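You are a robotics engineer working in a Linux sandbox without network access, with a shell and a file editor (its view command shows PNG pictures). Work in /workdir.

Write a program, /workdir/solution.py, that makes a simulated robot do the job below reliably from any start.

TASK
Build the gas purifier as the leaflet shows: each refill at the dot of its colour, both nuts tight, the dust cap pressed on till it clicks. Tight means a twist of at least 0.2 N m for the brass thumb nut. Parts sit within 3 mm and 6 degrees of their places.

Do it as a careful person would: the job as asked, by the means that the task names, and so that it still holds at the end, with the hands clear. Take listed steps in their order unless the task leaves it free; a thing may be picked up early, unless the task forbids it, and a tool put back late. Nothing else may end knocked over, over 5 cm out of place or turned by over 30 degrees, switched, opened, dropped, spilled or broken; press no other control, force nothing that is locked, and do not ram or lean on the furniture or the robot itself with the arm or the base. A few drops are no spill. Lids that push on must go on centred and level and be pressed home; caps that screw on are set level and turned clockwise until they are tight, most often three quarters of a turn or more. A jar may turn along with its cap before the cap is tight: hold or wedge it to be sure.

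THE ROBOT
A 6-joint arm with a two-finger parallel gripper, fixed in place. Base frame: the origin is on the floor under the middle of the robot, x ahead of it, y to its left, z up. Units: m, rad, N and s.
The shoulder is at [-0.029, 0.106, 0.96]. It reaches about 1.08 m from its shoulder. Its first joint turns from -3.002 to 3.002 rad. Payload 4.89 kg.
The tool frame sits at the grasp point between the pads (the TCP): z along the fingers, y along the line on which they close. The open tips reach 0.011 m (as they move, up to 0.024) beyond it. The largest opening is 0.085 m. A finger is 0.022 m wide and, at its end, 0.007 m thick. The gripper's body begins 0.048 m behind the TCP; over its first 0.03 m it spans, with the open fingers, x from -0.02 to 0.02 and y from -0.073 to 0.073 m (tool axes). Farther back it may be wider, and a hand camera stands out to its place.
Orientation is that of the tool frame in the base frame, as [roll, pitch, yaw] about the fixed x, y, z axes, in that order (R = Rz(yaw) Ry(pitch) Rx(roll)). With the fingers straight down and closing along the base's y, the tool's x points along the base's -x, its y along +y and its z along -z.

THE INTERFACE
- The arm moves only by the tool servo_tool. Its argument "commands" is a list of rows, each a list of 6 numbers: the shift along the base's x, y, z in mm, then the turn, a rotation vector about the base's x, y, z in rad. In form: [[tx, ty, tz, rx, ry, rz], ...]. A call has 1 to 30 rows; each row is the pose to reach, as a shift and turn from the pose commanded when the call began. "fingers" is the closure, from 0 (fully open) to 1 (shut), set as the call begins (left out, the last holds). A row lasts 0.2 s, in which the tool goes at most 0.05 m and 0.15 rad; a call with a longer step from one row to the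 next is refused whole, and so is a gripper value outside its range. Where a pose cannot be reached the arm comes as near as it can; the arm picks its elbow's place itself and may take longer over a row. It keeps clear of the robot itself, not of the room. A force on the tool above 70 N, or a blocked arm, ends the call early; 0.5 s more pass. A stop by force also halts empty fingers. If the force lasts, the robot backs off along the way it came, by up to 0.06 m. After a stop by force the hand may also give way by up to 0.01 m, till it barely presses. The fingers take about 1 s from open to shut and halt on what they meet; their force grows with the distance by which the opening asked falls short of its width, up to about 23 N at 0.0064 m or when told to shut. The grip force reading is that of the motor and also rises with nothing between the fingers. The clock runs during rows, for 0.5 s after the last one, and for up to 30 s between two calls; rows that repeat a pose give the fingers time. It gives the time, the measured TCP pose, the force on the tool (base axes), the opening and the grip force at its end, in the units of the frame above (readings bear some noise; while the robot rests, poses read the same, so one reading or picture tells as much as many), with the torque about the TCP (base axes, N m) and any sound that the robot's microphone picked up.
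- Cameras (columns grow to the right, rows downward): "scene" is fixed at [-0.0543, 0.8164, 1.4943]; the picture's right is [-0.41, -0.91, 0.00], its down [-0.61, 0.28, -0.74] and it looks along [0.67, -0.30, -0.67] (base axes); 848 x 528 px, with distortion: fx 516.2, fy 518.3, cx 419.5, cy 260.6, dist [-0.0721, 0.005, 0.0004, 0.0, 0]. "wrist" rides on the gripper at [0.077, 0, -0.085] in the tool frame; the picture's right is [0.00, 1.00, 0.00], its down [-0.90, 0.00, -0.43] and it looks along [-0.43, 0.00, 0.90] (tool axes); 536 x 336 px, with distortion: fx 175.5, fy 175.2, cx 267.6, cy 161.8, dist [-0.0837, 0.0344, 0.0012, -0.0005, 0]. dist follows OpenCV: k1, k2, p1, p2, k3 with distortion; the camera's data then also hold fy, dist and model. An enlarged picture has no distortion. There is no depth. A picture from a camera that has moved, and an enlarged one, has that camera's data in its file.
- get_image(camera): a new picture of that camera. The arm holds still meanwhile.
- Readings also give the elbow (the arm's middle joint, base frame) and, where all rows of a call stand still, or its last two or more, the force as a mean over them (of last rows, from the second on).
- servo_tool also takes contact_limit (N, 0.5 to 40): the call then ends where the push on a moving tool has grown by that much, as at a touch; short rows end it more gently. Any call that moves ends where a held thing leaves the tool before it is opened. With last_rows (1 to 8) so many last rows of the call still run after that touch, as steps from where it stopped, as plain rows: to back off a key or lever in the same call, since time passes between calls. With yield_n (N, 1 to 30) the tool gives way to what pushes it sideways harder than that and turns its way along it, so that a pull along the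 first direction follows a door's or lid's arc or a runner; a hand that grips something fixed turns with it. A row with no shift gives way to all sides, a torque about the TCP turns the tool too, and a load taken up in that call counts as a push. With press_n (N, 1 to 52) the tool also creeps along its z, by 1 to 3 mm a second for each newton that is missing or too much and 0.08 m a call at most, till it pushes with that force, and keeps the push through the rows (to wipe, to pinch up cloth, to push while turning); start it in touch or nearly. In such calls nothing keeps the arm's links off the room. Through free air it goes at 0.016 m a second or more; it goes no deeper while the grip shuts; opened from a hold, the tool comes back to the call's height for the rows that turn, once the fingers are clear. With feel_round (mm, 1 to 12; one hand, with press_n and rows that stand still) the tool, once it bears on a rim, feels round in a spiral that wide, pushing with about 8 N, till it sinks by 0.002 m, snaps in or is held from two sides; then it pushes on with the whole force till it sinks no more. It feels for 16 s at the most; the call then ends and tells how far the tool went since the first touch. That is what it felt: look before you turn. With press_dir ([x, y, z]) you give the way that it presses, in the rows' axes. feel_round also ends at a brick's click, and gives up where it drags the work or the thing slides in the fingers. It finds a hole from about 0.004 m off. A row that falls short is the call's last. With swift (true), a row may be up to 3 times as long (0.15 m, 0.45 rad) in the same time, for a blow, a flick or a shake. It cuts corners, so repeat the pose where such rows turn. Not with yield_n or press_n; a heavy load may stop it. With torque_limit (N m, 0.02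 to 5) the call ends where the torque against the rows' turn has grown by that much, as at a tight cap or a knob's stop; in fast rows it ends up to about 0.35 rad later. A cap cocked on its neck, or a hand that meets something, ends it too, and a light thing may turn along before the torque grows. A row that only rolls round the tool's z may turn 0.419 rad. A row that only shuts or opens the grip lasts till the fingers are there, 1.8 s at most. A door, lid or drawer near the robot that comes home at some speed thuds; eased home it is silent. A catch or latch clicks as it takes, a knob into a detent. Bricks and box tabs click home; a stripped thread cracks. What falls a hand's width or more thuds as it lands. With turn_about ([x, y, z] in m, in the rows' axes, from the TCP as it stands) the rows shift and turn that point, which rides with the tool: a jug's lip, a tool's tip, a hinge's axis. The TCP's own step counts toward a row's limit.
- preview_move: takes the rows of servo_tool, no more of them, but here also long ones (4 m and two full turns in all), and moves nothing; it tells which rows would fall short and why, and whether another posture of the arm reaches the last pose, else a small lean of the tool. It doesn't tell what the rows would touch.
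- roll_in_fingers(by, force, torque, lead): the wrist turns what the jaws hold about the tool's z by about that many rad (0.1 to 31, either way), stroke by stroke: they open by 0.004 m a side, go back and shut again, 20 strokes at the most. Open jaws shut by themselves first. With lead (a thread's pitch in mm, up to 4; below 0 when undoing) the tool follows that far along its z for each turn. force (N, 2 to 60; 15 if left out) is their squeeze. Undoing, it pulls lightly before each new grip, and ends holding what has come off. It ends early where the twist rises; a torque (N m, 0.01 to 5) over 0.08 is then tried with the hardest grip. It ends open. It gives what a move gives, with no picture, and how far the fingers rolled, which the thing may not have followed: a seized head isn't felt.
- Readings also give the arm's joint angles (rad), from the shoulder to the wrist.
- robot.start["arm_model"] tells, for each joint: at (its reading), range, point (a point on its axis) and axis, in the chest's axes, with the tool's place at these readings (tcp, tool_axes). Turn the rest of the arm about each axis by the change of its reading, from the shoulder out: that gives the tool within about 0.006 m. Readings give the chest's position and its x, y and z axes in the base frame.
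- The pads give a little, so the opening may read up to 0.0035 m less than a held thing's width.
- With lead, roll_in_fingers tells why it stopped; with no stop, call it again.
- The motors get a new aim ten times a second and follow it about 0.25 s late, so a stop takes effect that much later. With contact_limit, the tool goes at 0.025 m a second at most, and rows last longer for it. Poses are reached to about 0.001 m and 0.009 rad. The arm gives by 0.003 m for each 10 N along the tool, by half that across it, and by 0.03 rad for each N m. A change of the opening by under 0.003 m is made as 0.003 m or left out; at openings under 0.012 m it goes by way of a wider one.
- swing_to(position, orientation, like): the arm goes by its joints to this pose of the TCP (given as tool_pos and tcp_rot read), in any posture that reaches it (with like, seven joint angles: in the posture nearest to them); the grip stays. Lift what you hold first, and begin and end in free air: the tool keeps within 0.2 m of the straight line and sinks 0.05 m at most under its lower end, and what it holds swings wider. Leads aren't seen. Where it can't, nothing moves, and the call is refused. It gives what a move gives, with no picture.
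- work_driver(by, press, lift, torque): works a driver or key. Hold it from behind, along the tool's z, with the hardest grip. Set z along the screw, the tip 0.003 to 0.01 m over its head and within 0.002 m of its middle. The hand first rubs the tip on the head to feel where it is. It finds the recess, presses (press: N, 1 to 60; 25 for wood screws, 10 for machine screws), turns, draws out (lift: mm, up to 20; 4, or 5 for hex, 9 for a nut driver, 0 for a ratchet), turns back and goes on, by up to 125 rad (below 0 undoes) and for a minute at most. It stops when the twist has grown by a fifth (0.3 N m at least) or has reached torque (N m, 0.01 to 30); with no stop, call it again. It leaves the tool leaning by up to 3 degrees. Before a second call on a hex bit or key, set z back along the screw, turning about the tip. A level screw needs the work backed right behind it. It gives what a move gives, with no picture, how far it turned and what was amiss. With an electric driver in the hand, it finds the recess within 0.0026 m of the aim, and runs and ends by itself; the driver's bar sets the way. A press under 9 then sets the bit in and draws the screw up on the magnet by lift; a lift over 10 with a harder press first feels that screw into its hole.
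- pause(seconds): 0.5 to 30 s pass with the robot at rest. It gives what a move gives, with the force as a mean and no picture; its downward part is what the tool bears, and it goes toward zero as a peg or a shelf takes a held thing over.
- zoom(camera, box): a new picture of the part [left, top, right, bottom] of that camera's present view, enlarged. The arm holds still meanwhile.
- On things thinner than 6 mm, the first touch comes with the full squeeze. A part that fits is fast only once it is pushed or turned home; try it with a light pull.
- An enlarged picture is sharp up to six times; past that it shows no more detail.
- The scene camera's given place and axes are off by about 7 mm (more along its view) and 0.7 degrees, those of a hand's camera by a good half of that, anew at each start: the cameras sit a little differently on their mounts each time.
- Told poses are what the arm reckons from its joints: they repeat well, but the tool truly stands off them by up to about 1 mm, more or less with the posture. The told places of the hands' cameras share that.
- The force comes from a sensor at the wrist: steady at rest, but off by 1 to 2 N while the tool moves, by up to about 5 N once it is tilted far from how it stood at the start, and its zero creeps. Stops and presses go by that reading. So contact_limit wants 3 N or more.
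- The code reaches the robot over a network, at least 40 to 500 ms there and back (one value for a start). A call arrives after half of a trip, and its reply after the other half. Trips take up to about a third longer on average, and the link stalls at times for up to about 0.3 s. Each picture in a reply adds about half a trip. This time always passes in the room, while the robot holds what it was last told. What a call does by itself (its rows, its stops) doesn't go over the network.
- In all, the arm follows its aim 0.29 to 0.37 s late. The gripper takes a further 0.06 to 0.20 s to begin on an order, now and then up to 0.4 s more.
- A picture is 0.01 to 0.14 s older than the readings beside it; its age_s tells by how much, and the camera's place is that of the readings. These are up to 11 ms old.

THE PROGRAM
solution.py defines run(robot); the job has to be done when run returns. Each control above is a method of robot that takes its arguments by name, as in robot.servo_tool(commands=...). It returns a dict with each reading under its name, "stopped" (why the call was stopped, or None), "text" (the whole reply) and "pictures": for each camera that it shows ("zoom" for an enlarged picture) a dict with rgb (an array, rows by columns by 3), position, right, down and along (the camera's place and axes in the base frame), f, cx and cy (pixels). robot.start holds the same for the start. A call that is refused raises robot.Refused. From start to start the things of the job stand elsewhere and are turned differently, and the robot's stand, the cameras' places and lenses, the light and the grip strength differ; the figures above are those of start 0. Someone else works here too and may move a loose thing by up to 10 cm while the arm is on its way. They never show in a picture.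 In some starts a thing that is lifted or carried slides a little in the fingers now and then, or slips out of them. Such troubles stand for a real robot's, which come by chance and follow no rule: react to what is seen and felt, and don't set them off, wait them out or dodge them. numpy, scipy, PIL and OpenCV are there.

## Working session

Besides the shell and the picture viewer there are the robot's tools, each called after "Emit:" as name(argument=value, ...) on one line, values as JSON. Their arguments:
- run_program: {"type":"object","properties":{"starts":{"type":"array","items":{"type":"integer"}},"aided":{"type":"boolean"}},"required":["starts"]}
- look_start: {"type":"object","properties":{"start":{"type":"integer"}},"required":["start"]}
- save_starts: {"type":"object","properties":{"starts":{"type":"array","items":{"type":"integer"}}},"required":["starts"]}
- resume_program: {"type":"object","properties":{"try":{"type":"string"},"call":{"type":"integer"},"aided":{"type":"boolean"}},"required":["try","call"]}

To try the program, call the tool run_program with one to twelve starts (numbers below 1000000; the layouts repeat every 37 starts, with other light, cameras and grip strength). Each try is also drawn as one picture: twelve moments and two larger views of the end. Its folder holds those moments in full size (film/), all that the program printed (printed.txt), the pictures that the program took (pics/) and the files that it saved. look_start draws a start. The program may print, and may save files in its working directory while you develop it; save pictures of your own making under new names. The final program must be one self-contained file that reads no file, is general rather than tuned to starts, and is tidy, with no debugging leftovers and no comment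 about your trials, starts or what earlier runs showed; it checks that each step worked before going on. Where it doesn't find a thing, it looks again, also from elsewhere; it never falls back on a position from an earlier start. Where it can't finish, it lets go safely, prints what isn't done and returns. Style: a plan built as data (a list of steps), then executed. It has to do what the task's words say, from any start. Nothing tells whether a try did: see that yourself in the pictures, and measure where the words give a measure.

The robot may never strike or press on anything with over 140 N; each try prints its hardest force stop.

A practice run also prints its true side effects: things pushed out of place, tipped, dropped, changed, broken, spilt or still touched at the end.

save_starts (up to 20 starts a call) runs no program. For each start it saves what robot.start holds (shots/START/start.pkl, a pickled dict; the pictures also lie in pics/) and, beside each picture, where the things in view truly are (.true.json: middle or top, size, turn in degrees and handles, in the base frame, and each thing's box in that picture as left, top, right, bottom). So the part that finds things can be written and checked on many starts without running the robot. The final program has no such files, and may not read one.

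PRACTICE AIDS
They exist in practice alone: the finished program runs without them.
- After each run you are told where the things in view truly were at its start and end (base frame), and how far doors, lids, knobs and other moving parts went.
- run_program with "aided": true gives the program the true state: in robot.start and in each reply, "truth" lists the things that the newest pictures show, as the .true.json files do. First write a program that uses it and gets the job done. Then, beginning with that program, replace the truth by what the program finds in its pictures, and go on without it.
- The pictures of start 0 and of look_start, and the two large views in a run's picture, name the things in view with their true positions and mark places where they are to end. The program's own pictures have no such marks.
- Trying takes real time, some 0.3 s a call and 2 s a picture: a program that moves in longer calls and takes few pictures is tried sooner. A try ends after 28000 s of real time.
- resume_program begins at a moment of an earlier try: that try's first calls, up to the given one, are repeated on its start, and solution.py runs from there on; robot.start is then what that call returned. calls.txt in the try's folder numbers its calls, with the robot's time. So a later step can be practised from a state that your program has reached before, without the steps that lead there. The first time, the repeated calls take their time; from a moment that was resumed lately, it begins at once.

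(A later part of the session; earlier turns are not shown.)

Emit:
run_program(starts=[6,8,11,13,15,21,23,24,27,29,32,12], aided=true)

```text
start 6: the program ran to its end; ended at 23 s after 26 calls; force stops 0; side effects: none; picture: runs/008_start6/film.png
truly, at the start (base frame, m): purifier base middle [0.551, 0.553, 0.838], turned -11.0 degrees; red seal ring middle [0.226, 0.75, 0.768], turned -46.0 degrees; bronze frit middle [0.276, 0.799, 0.768], turned -46.0 degrees; blue moisture refill middle [0.419, 0.793, 0.794], turned 79.0 degrees; clear sleeve middle [0.94, 0.319, 0.801], turned -37.0 degrees; sleeve head middle [0.7, 0.396, 0.772], turned -45.0 degrees; red seal ring middle [0.279, 0.696, 0.768], turned -46.0 degrees; bronze frit middle [0.329, 0.745, 0.768], turned -46.0 degrees; green oxygen refill middle [0.33, 0.874, 0.794], turned -8.0 degrees; clear sleeve middle [0.809, 0.532, 0.767], turned -40.0 degrees; sleeve head middle [0.765, 0.388, 0.772], turned -38.0 degrees; red seal ring middle [0.331, 0.642, 0.768], turned -46.0 degrees; bronze frit middle [0.381, 0.691, 0.768], turned -46.0 degrees; black hydrocarbon refill middle [0.415, 0.851, 0.794], turned -139.0 degrees; clear sleeve middle [0.875, 0.44, 0.801], turned 160.0 degrees; sleeve head middle [0.806, 0.29, 0.772], turned -45.0 degrees
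truly, at the end (base frame, m): purifier base middle [0.551, 0.553, 0.838], turned -11.0 degrees; red seal ring middle [0.226, 0.75, 0.768], turned -46.0 degrees; bronze frit middle [0.276, 0.799, 0.768], turned -46.0 degrees; blue moisture refill middle [0.419, 0.793, 0.794], turned 79.0 degrees; clear sleeve middle [0.94, 0.319, 0.801], turned -37.0 degrees; sleeve head middle [0.7, 0.396, 0.772], turned -45.0 degrees; red seal ring middle [0.279, 0.696, 0.768], turned -46.0 degrees; bronze frit middle [0.329, 0.745, 0.768], turned -46.0 degrees; green oxygen refill middle [0.33, 0.874, 0.794], turned -8.0 degrees; clear sleeve middle [0.809, 0.532, 0.767], turned -40.0 degrees; sleeve head middle [0.765, 0.388, 0.772], turned -38.0 degrees; red seal ring middle [0.331, 0.642, 0.768], turned -46.0 degrees; bronze frit middle [0.381, 0.691, 0.768], turned -46.0 degrees; black hydrocarbon refill middle [0.415, 0.851, 0.794], turned -139.0 degrees; clear sleeve middle [0.875, 0.44, 0.801], turned 160.0 degrees; sleeve head middle [0.806, 0.29, 0.772], turned -45.0 degrees

start 8: the program ran to its end; ended at 29 s after 26 calls; force stops 0; side effects: none; picture: runs/008_start8/film.png
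truly, at the start (base frame, m): purifier base middle [0.583, 0.506, 0.838], turned 150.0 degrees; red seal ring middle [0.25, 0.689, 0.768], turned -41.0 degrees; bronze frit middle [0.295, 0.742, 0.768], turned -41.0 degrees; blue moisture refill middle [0.476, 0.772, 0.794], turned -14.0 degrees; clear sleeve middle [0.722, 0.59, 0.801], turned -67.0 degrees; sleeve head middle [0.756, 0.403, 0.772], turned -77.0 degrees; red seal ring middle [0.307, 0.64, 0.768], turned -41.0 degrees; bronze frit middle [0.352, 0.694, 0.768], turned -41.0 degrees; green oxygen refill middle [0.306, 0.888, 0.762], turned 48.0 degrees; clear sleeve middle [0.906, 0.44, 0.801], turned 35.0 degrees; sleeve head middle [0.788, 0.308, 0.772], turned -45.0 degrees; red seal ring middle [0.364, 0.592, 0.768], turned -41.0 degrees; bronze frit middle [0.409, 0.645, 0.768], turned -41.0 degrees; black hydrocarbon refill middle [0.435, 0.856, 0.784], turned 138.0 degrees; clear sleeve middle [0.774, 0.527, 0.801], turned 27.0 degrees; sleeve head middle [0.841, 0.255, 0.772], turned -45.0 degrees
truly, at the end (base frame, m): purifier base middle [0.583, 0.506, 0.838], turned 150.0 degrees; red seal ring middle [0.25, 0.689, 0.768], turned -41.0 degrees; bronze frit middle [0.295, 0.742, 0.768], turned -41.0 degrees; blue moisture refill middle [0.476, 0.772, 0.794], turned -14.0 degrees; clear sleeve middle [0.722, 0.59, 0.801], turned -67.0 degrees; sleeve head middle [0.756, 0.403, 0.772], turned -77.0 degrees; bronze frit middle [0.352, 0.694, 0.768], turned -41.0 degrees; green oxygen refill middle [0.306, 0.888, 0.762], turned 48.0 degrees; clear sleeve middle [0.906, 0.44, 0.801], turned 35.0 degrees; sleeve head middle [0.788, 0.308, 0.772], turned -45.0 degrees; black hydrocarbon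 refill middle [0.435, 0.856, 0.784], turned 138.0 degrees; clear sleeve middle [0.774, 0.527, 0.801], turned 27.0 degrees; sleeve head middle [0.841, 0.255, 0.772], turned -45.0 degrees; teal clamp bar middle [0.703, 0.223, 0.772], turned -45.0 degrees; brass thumb nut middle [0.576, 0.279, 0.757], turned 138.0 degrees; brass thumb nut middle [0.795, 0.209, 0.765], turned -45.0 degrees

start 11: the program ran to its end; ended at 38 s after 26 calls; force stops 0; side effects: none; picture: runs/008_start11/film.png
truly, at the start (base frame, m): purifier base middle [0.464, 0.527, 0.838], turned -64.0 degrees; red seal ring middle [0.145, 0.725, 0.768], turned -44.0 degrees; bronze frit middle [0.193, 0.776, 0.768], turned -44.0 degrees; blue moisture refill middle [0.396, 0.803, 0.786], turned -97.0 degrees; clear sleeve middle [0.619, 0.596, 0.801], turned 88.0 degrees; sleeve head middle [0.629, 0.396, 0.772], turned -45.0 degrees; red seal ring middle [0.199, 0.674, 0.768], turned -44.0 degrees; bronze frit middle [0.247, 0.724, 0.768], turned -44.0 degrees; green oxygen refill middle [0.268, 0.877, 0.794], turned -17.0 degrees; clear sleeve middle [0.799, 0.457, 0.801], turned 117.0 degrees; sleeve head middle [0.682, 0.343, 0.772], turned -45.0 degrees; red seal ring middle [0.253, 0.622, 0.768], turned -44.0 degrees; bronze frit middle [0.301, 0.672, 0.768], turned -44.0 degrees; black hydrocarbon refill middle [0.35, 0.879, 0.762], turned -38.0 degrees; clear sleeve middle [0.903, 0.374, 0.768], turned -85.0 degrees; sleeve head middle [0.731, 0.321, 0.772], turned -45.0 degrees
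truly, at the end (base frame, m): purifier base middle [0.464, 0.527, 0.838], turned -64.0 degrees; blue moisture refill middle [0.396, 0.803, 0.786], turned -97.0 degrees; clear sleeve middle [0.619, 0.596, 0.801], turned 88.0 degrees; sleeve head middle [0.629, 0.396, 0.772], turned -45.0 degrees; red seal ring middle [0.199, 0.674, 0.768], turned -44.0 degrees; clear sleeve middle [0.799, 0.457, 0.801], turned 117.0 degrees; sleeve head middle [0.682, 0.343, 0.772], turned -45.0 degrees; red seal ring middle [0.253, 0.622, 0.768], turned -44.0 degrees; bronze frit middle [0.301, 0.672, 0.768], turned -44.0 degrees; clear sleeve middle [0.903, 0.374, 0.768], turned -85.0 degrees; sleeve head middle [0.731, 0.321, 0.772], turned -45.0 degrees; teal clamp bar middle [0.598, 0.258, 0.772], turned -45.0 degrees; brass thumb nut middle [0.44, 0.345, 0.757], turned 41.0 degrees; brass thumb nut middle [0.688, 0.267, 0.765], turned 37.0 degrees; yellow dust cap middle [0.636, 0.297, 0.766], turned -45.0 degrees; housing parts board middle [0.672, 0.332, 0.761], turned -45.0 degrees

start 13: the program ran to its end; ended at 32 s after 26 calls; force stops 0; side effects: none; picture: runs/008_start13/film.png
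truly, at the start (base frame, m): purifier base middle [0.465, 0.466, 0.838], turned -105.0 degrees; red seal ring middle [0.148, 0.665, 0.768], turned -45.0 degrees; bronze frit middle [0.198, 0.714, 0.768], turned -45.0 degrees; blue moisture refill middle [0.358, 0.741, 0.794], turned -34.0 degrees; clear sleeve middle [0.755, 0.425, 0.801], turned -62.0 degrees; sleeve head middle [0.629, 0.325, 0.772], turned -45.0 degrees; red seal ring middle [0.202, 0.612, 0.768], turned -45.0 degrees; bronze frit middle [0.251, 0.661, 0.768], turned -45.0 degrees; green oxygen refill middle [0.205, 0.846, 0.786], turned -100.0 degrees; clear sleeve middle [0.657, 0.528, 0.801], turned 97.0 degrees; sleeve head middle [0.682, 0.272, 0.772], turned -45.0 degrees; red seal ring middle [0.255, 0.559, 0.768], turned -45.0 degrees; bronze frit middle [0.304, 0.608, 0.768], turned -45.0 degrees; black hydrocarbon refill middle [0.278, 0.766, 0.794], turned -93.0 degrees; clear sleeve middle [0.853, 0.356, 0.767], turned -41.0 degrees; sleeve head middle [0.769, 0.24, 0.772], turned -59.0 degrees
truly, at the end (base frame, m): purifier base middle [0.465, 0.466, 0.838], turned -105.0 degrees; red seal ring middle [0.148, 0.665, 0.768], turned -45.0 degrees; bronze frit middle [0.198, 0.714, 0.768], turned -45.0 degrees; blue moisture refill middle [0.358, 0.741, 0.794], turned -34.0 degrees; clear sleeve middle [0.755, 0.425, 0.801], turned -62.0 degrees; sleeve head middle [0.629, 0.325, 0.772], turned -45.0 degrees; red seal ring middle [0.202, 0.612, 0.768], turned -45.0 degrees; bronze frit middle [0.251, 0.661, 0.768], turned -45.0 degrees; green oxygen refill middle [0.205, 0.846, 0.786], turned -100.0 degrees; clear sleeve middle [0.657, 0.528, 0.801], turned 97.0 degrees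; sleeve head middle [0.682, 0.272, 0.772], turned -45.0 degrees; red seal ring middle [0.255, 0.559, 0.768], turned -45.0 degrees; bronze frit middle [0.304, 0.608, 0.768], turned -45.0 degrees; black hydrocarbon refill middle [0.278, 0.766, 0.794], turned -93.0 degrees; clear sleeve middle [0.853, 0.356, 0.767], turned -41.0 degrees; sleeve head middle [0.769, 0.24, 0.772], turned -59.0 degrees

start 15: the program ran to its end; ended at 31 s after 26 calls; force stops 0; side effects: none; picture: runs/008_start15/film.png
truly, at the start (base frame, m): purifier base middle [0.543, 0.381, 0.838], turned 13.0 degrees; red seal ring middle [0.223, 0.599, 0.768], turned -44.0 degrees; bronze frit middle [0.271, 0.649, 0.768], turned -44.0 degrees; blue moisture refill middle [0.442, 0.61, 0.794], turned -44.0 degrees; clear sleeve middle [0.902, 0.32, 0.767], turned -58.0 degrees; sleeve head middle [0.667, 0.268, 0.772], turned 86.0 degrees; red seal ring middle [0.277, 0.547, 0.768], turned -44.0 degrees; bronze frit middle [0.325, 0.597, 0.768], turned -44.0 degrees; green oxygen refill middle [0.322, 0.728, 0.794], turned -77.0 degrees; clear sleeve middle [0.924, 0.268, 0.767], turned 142.0 degrees; sleeve head middle [0.753, 0.202, 0.772], turned -45.0 degrees; red seal ring middle [0.331, 0.495, 0.768], turned -44.0 degrees; bronze frit middle [0.379, 0.545, 0.768], turned -44.0 degrees; black hydrocarbon refill middle [0.425, 0.673, 0.794], turned 161.0 degrees; clear sleeve middle [0.811, 0.391, 0.801], turned -152.0 degrees; sleeve head middle [0.806, 0.148, 0.772], turned -45.0 degrees
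truly, at the end (base frame, m): purifier base middle [0.543, 0.381, 0.838], turned 13.0 degrees; red seal ring middle [0.223, 0.599, 0.768], turned -44.0 degrees; bronze frit middle [0.271, 0.649, 0.768], turned -44.0 degrees; blue moisture refill middle [0.442, 0.61, 0.794], turned -44.0 degrees; clear sleeve middle [0.902, 0.32, 0.767], turned -58.0 degrees; sleeve head middle [0.667, 0.268, 0.772], turned 86.0 degrees; red seal ring middle [0.277, 0.547, 0.768], turned -44.0 degrees; bronze frit middle [0.325, 0.597, 0.768], turned -44.0 degrees; green oxygen refill middle [0.322, 0.728, 0.794], turned -77.0 degrees; clear sleeve middle [0.924, 0.268, 0.767], turned 142.0 degrees; sleeve head middle [0.753, 0.202, 0.772], turned -45.0 degrees; red seal ring middle [0.331, 0.495, 0.768], turned -44.0 degrees; bronze frit middle [0.379, 0.545, 0.768], turned -44.0 degrees; black hydrocarbon refill middle [0.425, 0.673, 0.794], turned 161.0 degrees; clear sleeve middle [0.811, 0.391, 0.801], turned -152.0 degrees; sleeve head middle [0.806, 0.148, 0.772], turned -45.0 degrees

start 21: the program ran to its end; ended at 25 s after 26 calls; force stops 0; side effects: none; picture: runs/008_start21/film.png
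truly, at the start (base frame, m): purifier base middle [0.574, 0.488, 0.838], turned -18.0 degrees; red seal ring middle [0.249, 0.691, 0.768], turned -44.0 degrees; bronze frit middle [0.298, 0.742, 0.768], turned -44.0 degrees; blue moisture refill middle [0.487, 0.811, 0.764], turned 132.0 degrees; clear sleeve middle [0.98, 0.238, 0.801], turned 135.0 degrees; sleeve head middle [0.732, 0.388, 0.772], turned 43.0 degrees; red seal ring middle [0.303, 0.639, 0.768], turned -44.0 degrees; bronze frit middle [0.352, 0.689, 0.768], turned -44.0 degrees; green oxygen refill middle [0.353, 0.832, 0.794], turned 87.0 degrees; clear sleeve middle [0.785, 0.534, 0.801], turned 102.0 degrees; sleeve head middle [0.79, 0.305, 0.772], turned -45.0 degrees; red seal ring middle [0.357, 0.587, 0.768], turned -44.0 degrees; bronze frit middle [0.405, 0.637, 0.768], turned -44.0 degrees; black hydrocarbon refill middle [0.439, 0.832, 0.786], turned 26.0 degrees; clear sleeve middle [0.889, 0.352, 0.809], turned 177.0 degrees; sleeve head middle [0.843, 0.252, 0.772], turned -45.0 degrees
truly, at the end (base frame, m): purifier base middle [0.574, 0.488, 0.838], turned -18.0 degrees; red seal ring middle [0.249, 0.691, 0.768], turned -44.0 degrees; bronze frit middle [0.298, 0.742, 0.768], turned -44.0 degrees; blue moisture refill middle [0.487, 0.811, 0.764], turned 132.0 degrees; clear sleeve middle [0.98, 0.238, 0.801], turned 135.0 degrees; sleeve head middle [0.732, 0.388, 0.772], turned 43.0 degrees; red seal ring middle [0.303, 0.639, 0.768], turned -44.0 degrees; bronze frit middle [0.352, 0.689, 0.768], turned -44.0 degrees; green oxygen refill middle [0.353, 0.832, 0.794], turned 87.0 degrees; clear sleeve middle [0.785, 0.534, 0.801], turned 102.0 degrees; sleeve head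 middle [0.79, 0.305, 0.772], turned -45.0 degrees; red seal ring middle [0.357, 0.587, 0.768], turned -44.0 degrees; bronze frit middle [0.405, 0.637, 0.768], turned -44.0 degrees; black hydrocarbon refill middle [0.439, 0.832, 0.786], turned 26.0 degrees; clear sleeve middle [0.889, 0.352, 0.809], turned 177.0 degrees; sleeve head middle [0.843, 0.252, 0.772], turned -45.0 degrees

start 23: the program ran to its end; ended at 34 s after 26 calls; force stops 0; side effects: none; picture: runs/008_start23/film.png
truly, at the start (base frame, m): purifier base middle [0.578, 0.427, 0.838], turned -55.0 degrees; red seal ring middle [0.265, 0.637, 0.768], turned -47.0 degrees; bronze frit middle [0.316, 0.685, 0.768], turned -47.0 degrees; blue moisture refill middle [0.499, 0.664, 0.794], turned 44.0 degrees; clear sleeve middle [0.723, 0.432, 0.801], turned 55.0 degrees; sleeve head middle [0.768, 0.294, 0.772], turned 127.0 degrees; red seal ring middle [0.316, 0.582, 0.768], turned -47.0 degrees; bronze frit middle [0.367, 0.63, 0.768], turned -47.0 degrees; green oxygen refill middle [0.407, 0.751, 0.794], turned 170.0 degrees; clear sleeve middle [0.974, 0.26, 0.801], turned -177.0 degrees; sleeve head middle [0.788, 0.237, 0.772], turned -45.0 degrees; red seal ring middle [0.367, 0.527, 0.768], turned -47.0 degrees; bronze frit middle [0.418, 0.575, 0.768], turned -47.0 degrees; black hydrocarbon refill middle [0.433, 0.691, 0.794], turned -47.0 degrees; clear sleeve middle [0.958, 0.32, 0.768], turned -37.0 degrees; sleeve head middle [0.841, 0.184, 0.772], turned -45.0 degrees
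truly, at the end (base frame, m): purifier base middle [0.578, 0.427, 0.838], turned -55.0 degrees; red seal ring middle [0.265, 0.637, 0.768], turned -47.0 degrees; bronze frit middle [0.316, 0.685, 0.768], turned -47.0 degrees; blue moisture refill middle [0.499, 0.664, 0.794], turned 44.0 degrees; clear sleeve middle [0.723, 0.432, 0.801], turned 55.0 degrees; sleeve head middle [0.768, 0.294, 0.772], turned 127.0 degrees; red seal ring middle [0.316, 0.582, 0.768], turned -47.0 degrees; bronze frit middle [0.367, 0.63, 0.768], turned -47.0 degrees; green oxygen refill middle [0.407, 0.751, 0.794], turned 170.0 degrees; clear sleeve middle [0.974, 0.26, 0.801], turned -177.0 degrees; sleeve head middle [0.788, 0.237, 0.772], turned -45.0 degrees; red seal ring middle [0.367, 0.527, 0.768], turned -47.0 degrees; bronze frit middle [0.418, 0.575, 0.768], turned -47.0 degrees; black hydrocarbon refill middle [0.433, 0.691, 0.794], turned -47.0 degrees; clear sleeve middle [0.958, 0.32, 0.768], turned -37.0 degrees; sleeve head middle [0.841, 0.184, 0.772], turned -45.0 degrees

start 24: the program ran to its end; ended at 24 s after 26 calls; force stops 0; side effects: none; picture: runs/008_start24/film.png
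truly, at the start (base frame, m): purifier base middle [0.494, 0.573, 0.838], turned -44.0 degrees; red seal ring middle [0.148, 0.735, 0.768], turned -45.0 degrees; bronze frit middle [0.198, 0.785, 0.768], turned -45.0 degrees; blue moisture refill middle [0.477, 0.754, 0.762], turned 97.0 degrees; clear sleeve middle [0.602, 0.611, 0.801], turned -140.0 degrees; sleeve head middle [0.644, 0.455, 0.772], turned -118.0 degrees; red seal ring middle [0.201, 0.682, 0.768], turned -45.0 degrees; bronze frit middle [0.251, 0.732, 0.768], turned -45.0 degrees; green oxygen refill middle [0.241, 0.877, 0.794], turned 65.0 degrees; clear sleeve middle [0.662, 0.572, 0.801], turned 92.0 degrees; sleeve head middle [0.682, 0.343, 0.772], turned -45.0 degrees; red seal ring middle [0.254, 0.629, 0.768], turned -45.0 degrees; bronze frit middle [0.304, 0.679, 0.768], turned -45.0 degrees; black hydrocarbon refill middle [0.402, 0.838, 0.767], turned -60.0 degrees; clear sleeve middle [0.818, 0.322, 0.809], turned 58.0 degrees; sleeve head middle [0.735, 0.29, 0.772], turned -45.0 degrees
truly, at the end (base frame, m): purifier base middle [0.494, 0.573, 0.838], turned -44.0 degrees; blue moisture refill middle [0.477, 0.754, 0.762], turned 97.0 degrees; clear sleeve middle [0.602, 0.611, 0.801], turned -140.0 degrees; sleeve head middle [0.644, 0.455, 0.772], turned -118.0 degrees; bronze frit middle [0.251, 0.732, 0.768], turned -45.0 degrees; green oxygen refill middle [0.241, 0.877, 0.794], turned 65.0 degrees; clear sleeve middle [0.662, 0.572, 0.801], turned 92.0 degrees; sleeve head middle [0.682, 0.343, 0.772], turned -45.0 degrees; red seal ring middle [0.254, 0.629, 0.768], turned -45.0 degrees; bronze frit middle [0.304, 0.679, 0.768], turned -45.0 degrees; black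 hydrocarbon refill middle [0.402, 0.838, 0.767], turned -60.0 degrees; clear sleeve middle [0.818, 0.322, 0.809], turned 58.0 degrees; sleeve head middle [0.735, 0.29, 0.772], turned -45.0 degrees; teal clamp bar middle [0.649, 0.162, 0.764], turned -42.0 degrees; brass thumb nut middle [0.583, 0.35, 0.765], turned -45.0 degrees; brass thumb nut middle [0.689, 0.244, 0.765], turned -45.0 degrees

start 27: the program ran to its end; ended at 27 s after 26 calls; force stops 0; side effects: none; picture: runs/008_start27/film.png
truly, at the start (base frame, m): purifier base middle [0.649, 0.503, 0.838], turned -49.0 degrees; red seal ring middle [0.325, 0.7, 0.768], turned -45.0 degrees; bronze frit middle [0.375, 0.75, 0.768], turned -45.0 degrees; blue moisture refill middle [0.592, 0.702, 0.794], turned 88.0 degrees; clear sleeve middle [1.05, 0.214, 0.767], turned 48.0 degrees; sleeve head middle [0.806, 0.361, 0.772], turned -45.0 degrees; red seal ring middle [0.378, 0.647, 0.768], turned -45.0 degrees; bronze frit middle [0.428, 0.697, 0.768], turned -45.0 degrees; green oxygen refill middle [0.437, 0.837, 0.794], turned 157.0 degrees; clear sleeve middle [0.702, 0.605, 0.801], turned -31.0 degrees; sleeve head middle [0.859, 0.308, 0.772], turned -45.0 degrees; red seal ring middle [0.431, 0.594, 0.768], turned -45.0 degrees; bronze frit middle [0.481, 0.643, 0.768], turned -45.0 degrees; black hydrocarbon refill middle [0.465, 0.78, 0.794], turned -56.0 degrees; clear sleeve middle [1.061, 0.335, 0.801], turned 158.0 degrees; sleeve head middle [0.912, 0.255, 0.772], turned -45.0 degrees
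truly, at the end (base frame, m): purifier base middle [0.649, 0.503, 0.838], turned -49.0 degrees; red seal ring middle [0.325, 0.7, 0.768], turned -45.0 degrees; bronze frit middle [0.375, 0.75, 0.768], turned -45.0 degrees; blue moisture refill middle [0.592, 0.702, 0.794], turned 88.0 degrees; clear sleeve middle [1.05, 0.214, 0.767], turned 48.0 degrees; sleeve head middle [0.806, 0.361, 0.772], turned -45.0 degrees; red seal ring middle [0.378, 0.647, 0.768], turned -45.0 degrees; bronze frit middle [0.428, 0.697, 0.768], turned -45.0 degrees; green oxygen refill middle [0.437, 0.837, 0.794], turned 157.0 degrees; clear sleeve middle [0.702, 0.605, 0.801], turned -31.0 degrees; sleeve head middle [0.859, 0.308, 0.772], turned -45.0 degrees; red seal ring middle [0.431, 0.594, 0.768], turned -45.0 degrees; bronze frit middle [0.481, 0.643, 0.768], turned -45.0 degrees; black hydrocarbon refill middle [0.465, 0.78, 0.794], turned -56.0 degrees; clear sleeve middle [1.061, 0.335, 0.801], turned 158.0 degrees; sleeve head middle [0.912, 0.255, 0.772], turned -45.0 degrees

start 29: the program ran to its end; ended at 37 s after 26 calls; force stops 0; side effects: none; picture: runs/008_start29/film.png
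truly, at the start (base frame, m): purifier base middle [0.584, 0.469, 0.838], turned -134.0 degrees; red seal ring middle [0.171, 0.611, 0.768], turned -44.0 degrees; bronze frit middle [0.219, 0.662, 0.768], turned -44.0 degrees; blue moisture refill middle [0.41, 0.651, 0.794], turned -20.0 degrees; clear sleeve middle [0.855, 0.26, 0.809], turned 176.0 degrees; sleeve head middle [0.665, 0.29, 0.772], turned -45.0 degrees; red seal ring middle [0.225, 0.559, 0.768], turned -44.0 degrees; bronze frit middle [0.273, 0.61, 0.768], turned -44.0 degrees; green oxygen refill middle [0.368, 0.761, 0.786], turned -86.0 degrees; clear sleeve middle [0.689, 0.359, 0.809], turned -37.0 degrees; sleeve head middle [0.718, 0.237, 0.772], turned -45.0 degrees; red seal ring middle [0.279, 0.508, 0.768], turned -44.0 degrees; bronze frit middle [0.327, 0.558, 0.768], turned -44.0 degrees; black hydrocarbon refill middle [0.413, 0.727, 0.762], turned 135.0 degrees; clear sleeve middle [0.649, 0.421, 0.801], turned 36.0 degrees; sleeve head middle [0.771, 0.184, 0.772], turned -45.0 degrees
truly, at the end (base frame, m): purifier base middle [0.584, 0.469, 0.838], turned -134.0 degrees; red seal ring middle [0.171, 0.611, 0.768], turned -44.0 degrees; bronze frit middle [0.219, 0.662, 0.768], turned -44.0 degrees; blue moisture refill middle [0.41, 0.651, 0.794], turned -20.0 degrees; clear sleeve middle [0.855, 0.26, 0.809], turned 176.0 degrees; sleeve head middle [0.665, 0.29, 0.772], turned -45.0 degrees; red seal ring middle [0.225, 0.559, 0.768], turned -44.0 degrees; bronze frit middle [0.273, 0.61, 0.768], turned -44.0 degrees; green oxygen refill middle [0.368, 0.761, 0.786], turned -86.0 degrees; clear sleeve middle [0.689, 0.359, 0.809], turned -37.0 degrees; sleeve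 head middle [0.718, 0.237, 0.772], turned -45.0 degrees; red seal ring middle [0.279, 0.508, 0.768], turned -44.0 degrees; bronze frit middle [0.327, 0.558, 0.768], turned -44.0 degrees; black hydrocarbon refill middle [0.413, 0.727, 0.762], turned 135.0 degrees; clear sleeve middle [0.649, 0.421, 0.801], turned 36.0 degrees; sleeve head middle [0.771, 0.184, 0.772], turned -45.0 degrees

start 32: the program ran to its end; ended at 27 s after 26 calls; force stops 0; side effects: none; picture: runs/008_start32/film.png
truly, at the start (base frame, m): purifier base middle [0.544, 0.518, 0.838], turned -111.0 degrees; red seal ring middle [0.223, 0.743, 0.768], turned -43.0 degrees; bronze frit middle [0.271, 0.794, 0.768], turned -43.0 degrees; blue moisture refill middle [0.524, 0.696, 0.786], turned -60.0 degrees; clear sleeve middle [0.926, 0.242, 0.801], turned 64.0 degrees; sleeve head middle [0.7, 0.396, 0.772], turned -45.0 degrees; red seal ring middle [0.278, 0.692, 0.768], turned -43.0 degrees; bronze frit middle [0.326, 0.743, 0.768], turned -43.0 degrees; green oxygen refill middle [0.432, 0.839, 0.794], turned 138.0 degrees; clear sleeve middle [0.742, 0.599, 0.801], turned -65.0 degrees; sleeve head middle [0.773, 0.367, 0.772], turned 70.0 degrees; red seal ring middle [0.333, 0.641, 0.768], turned -43.0 degrees; bronze frit middle [0.381, 0.692, 0.768], turned -43.0 degrees; black hydrocarbon refill middle [0.409, 0.79, 0.794], turned 129.0 degrees; clear sleeve middle [0.669, 0.535, 0.767], turned 50.0 degrees; sleeve head middle [0.832, 0.31, 0.772], turned 130.0 degrees
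truly, at the end (base frame, m): purifier base middle [0.544, 0.518, 0.838], turned -111.0 degrees; red seal ring middle [0.223, 0.743, 0.768], turned -43.0 degrees; bronze frit middle [0.271, 0.794, 0.768], turned -43.0 degrees; blue moisture refill middle [0.524, 0.696, 0.786], turned -60.0 degrees; clear sleeve middle [0.926, 0.242, 0.801], turned 64.0 degrees; sleeve head middle [0.7, 0.396, 0.772], turned -45.0 degrees; red seal ring middle [0.278, 0.692, 0.768], turned -43.0 degrees; bronze frit middle [0.326, 0.743, 0.768], turned -43.0 degrees; green oxygen refill middle [0.432, 0.839, 0.794], turned 138.0 degrees; clear sleeve middle [0.742, 0.599, 0.801], turned -65.0 degrees; sleeve head middle [0.773, 0.367, 0.772], turned 70.0 degrees; red seal ring middle [0.333, 0.641, 0.768], turned -43.0 degrees; bronze frit middle [0.381, 0.692, 0.768], turned -43.0 degrees; black hydrocarbon refill middle [0.409, 0.79, 0.794], turned 129.0 degrees; clear sleeve middle [0.669, 0.535, 0.767], turned 50.0 degrees; sleeve head middle [0.832, 0.31, 0.772], turned 130.0 degrees

start 12: the program ran to its end; ended at 24 s after 26 calls; force stops 0; side effects: none; picture: runs/008_start12/film.png
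truly, at the start (base frame, m): purifier base middle [0.611, -0.119, 0.838], turned -21.0 degrees; red seal ring middle [0.525, 0.265, 0.768], turned -90.0 degrees; bronze frit middle [0.595, 0.265, 0.768], turned -90.0 degrees; blue moisture refill middle [0.692, 0.079, 0.794], turned -91.0 degrees; clear sleeve middle [0.792, -0.411, 0.801], turned 150.0 degrees; sleeve head middle [0.625, -0.315, 0.772], turned -90.0 degrees; red seal ring middle [0.525, 0.19, 0.768], turned -90.0 degrees; bronze frit middle [0.595, 0.19, 0.768], turned -90.0 degrees; green oxygen refill middle [0.76, 0.355, 0.786], turned -143.0 degrees; clear sleeve middle [0.745, -0.559, 0.801], turned 171.0 degrees; sleeve head middle [0.625, -0.39, 0.772], turned -90.0 degrees; red seal ring middle [0.525, 0.115, 0.768], turned -90.0 degrees; bronze frit middle [0.595, 0.115, 0.768], turned -90.0 degrees; black hydrocarbon refill middle [0.717, 0.195, 0.794], turned -77.0 degrees; clear sleeve middle [0.713, -0.427, 0.809], turned 152.0 degrees; sleeve head middle [0.625, -0.465, 0.772], turned -90.0 degrees
truly, at the end (base frame, m): purifier base middle [0.611, -0.119, 0.838], turned -21.0 degrees; red seal ring middle [0.525, 0.265, 0.768], turned -90.0 degrees; bronze frit middle [0.595, 0.265, 0.768], turned -90.0 degrees; blue moisture refill middle [0.692, 0.079, 0.794], turned -91.0 degrees; clear sleeve middle [0.792, -0.411, 0.801], turned 150.0 degrees; sleeve head middle [0.625, -0.315, 0.772], turned -90.0 degrees; red seal ring middle [0.525, 0.19, 0.768], turned -90.0 degrees; bronze frit middle [0.595, 0.19, 0.768], turned -90.0 degrees; green oxygen refill middle [0.76, 0.355, 0.786], turned -143.0 degrees; clear sleeve middle [0.745, -0.559, 0.801], turned 171.0 degrees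; sleeve head middle [0.625, -0.39, 0.772], turned -90.0 degrees; red seal ring middle [0.525, 0.115, 0.768], turned -90.0 degrees; bronze frit middle [0.595, 0.115, 0.768], turned -90.0 degrees; black hydrocarbon refill middle [0.717, 0.195, 0.794], turned -77.0 degrees; clear sleeve middle [0.713, -0.427, 0.809], turned 152.0 degrees; sleeve head middle [0.625, -0.465, 0.772], turned -90.0 degrees
```

```bash
cd /workdir; ls -la --time-style=full-iso runs/008*/solution.py runs/008*/log.pkl | awk '{print $7,$9}'
```

```text
03:52:10.838001479 runs/008_start11/log.pkl
03:51:13.645718200 runs/008_start11/solution.py
03:53:33.819777730 runs/008_start12/log.pkl
03:52:53.839461954 runs/008_start12/solution.py
03:53:00.196876778 runs/008_start13/log.pkl
03:52:12.070559247 runs/008_start13/solution.py
03:53:42.908740466 runs/008_start15/log.pkl
03:52:55.784944394 runs/008_start15/solution.py
03:52:00.110964457 runs/008_start21/log.pkl
03:51:13.088771423 runs/008_start21/solution.py
03:52:09.010939429 runs/008_start23/log.pkl
03:51:13.600337789 runs/008_start23/solution.py
03:53:41.841199868 runs/008_start24/log.pkl
03:53:00.057186564 runs/008_start24/solution.py
03:52:01.458552414 runs/008_start27/log.pkl
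03:51:13.262154286 runs/008_start27/solution.py
03:53:06.643116815 runs/008_start29/log.pkl
03:52:12.446434979 runs/008_start29/solution.py
03:52:57.851407778 runs/008_start32/log.pkl
03:52:12.490729536 runs/008_start32/solution.py
03:52:48.634971157 runs/008_start6/log.pkl
03:52:08.922731828 runs/008_start6/solution.py
03:53:41.900811680 runs/008_start8/log.pkl
03:52:56.395725638 runs/008_start8/solution.py
```

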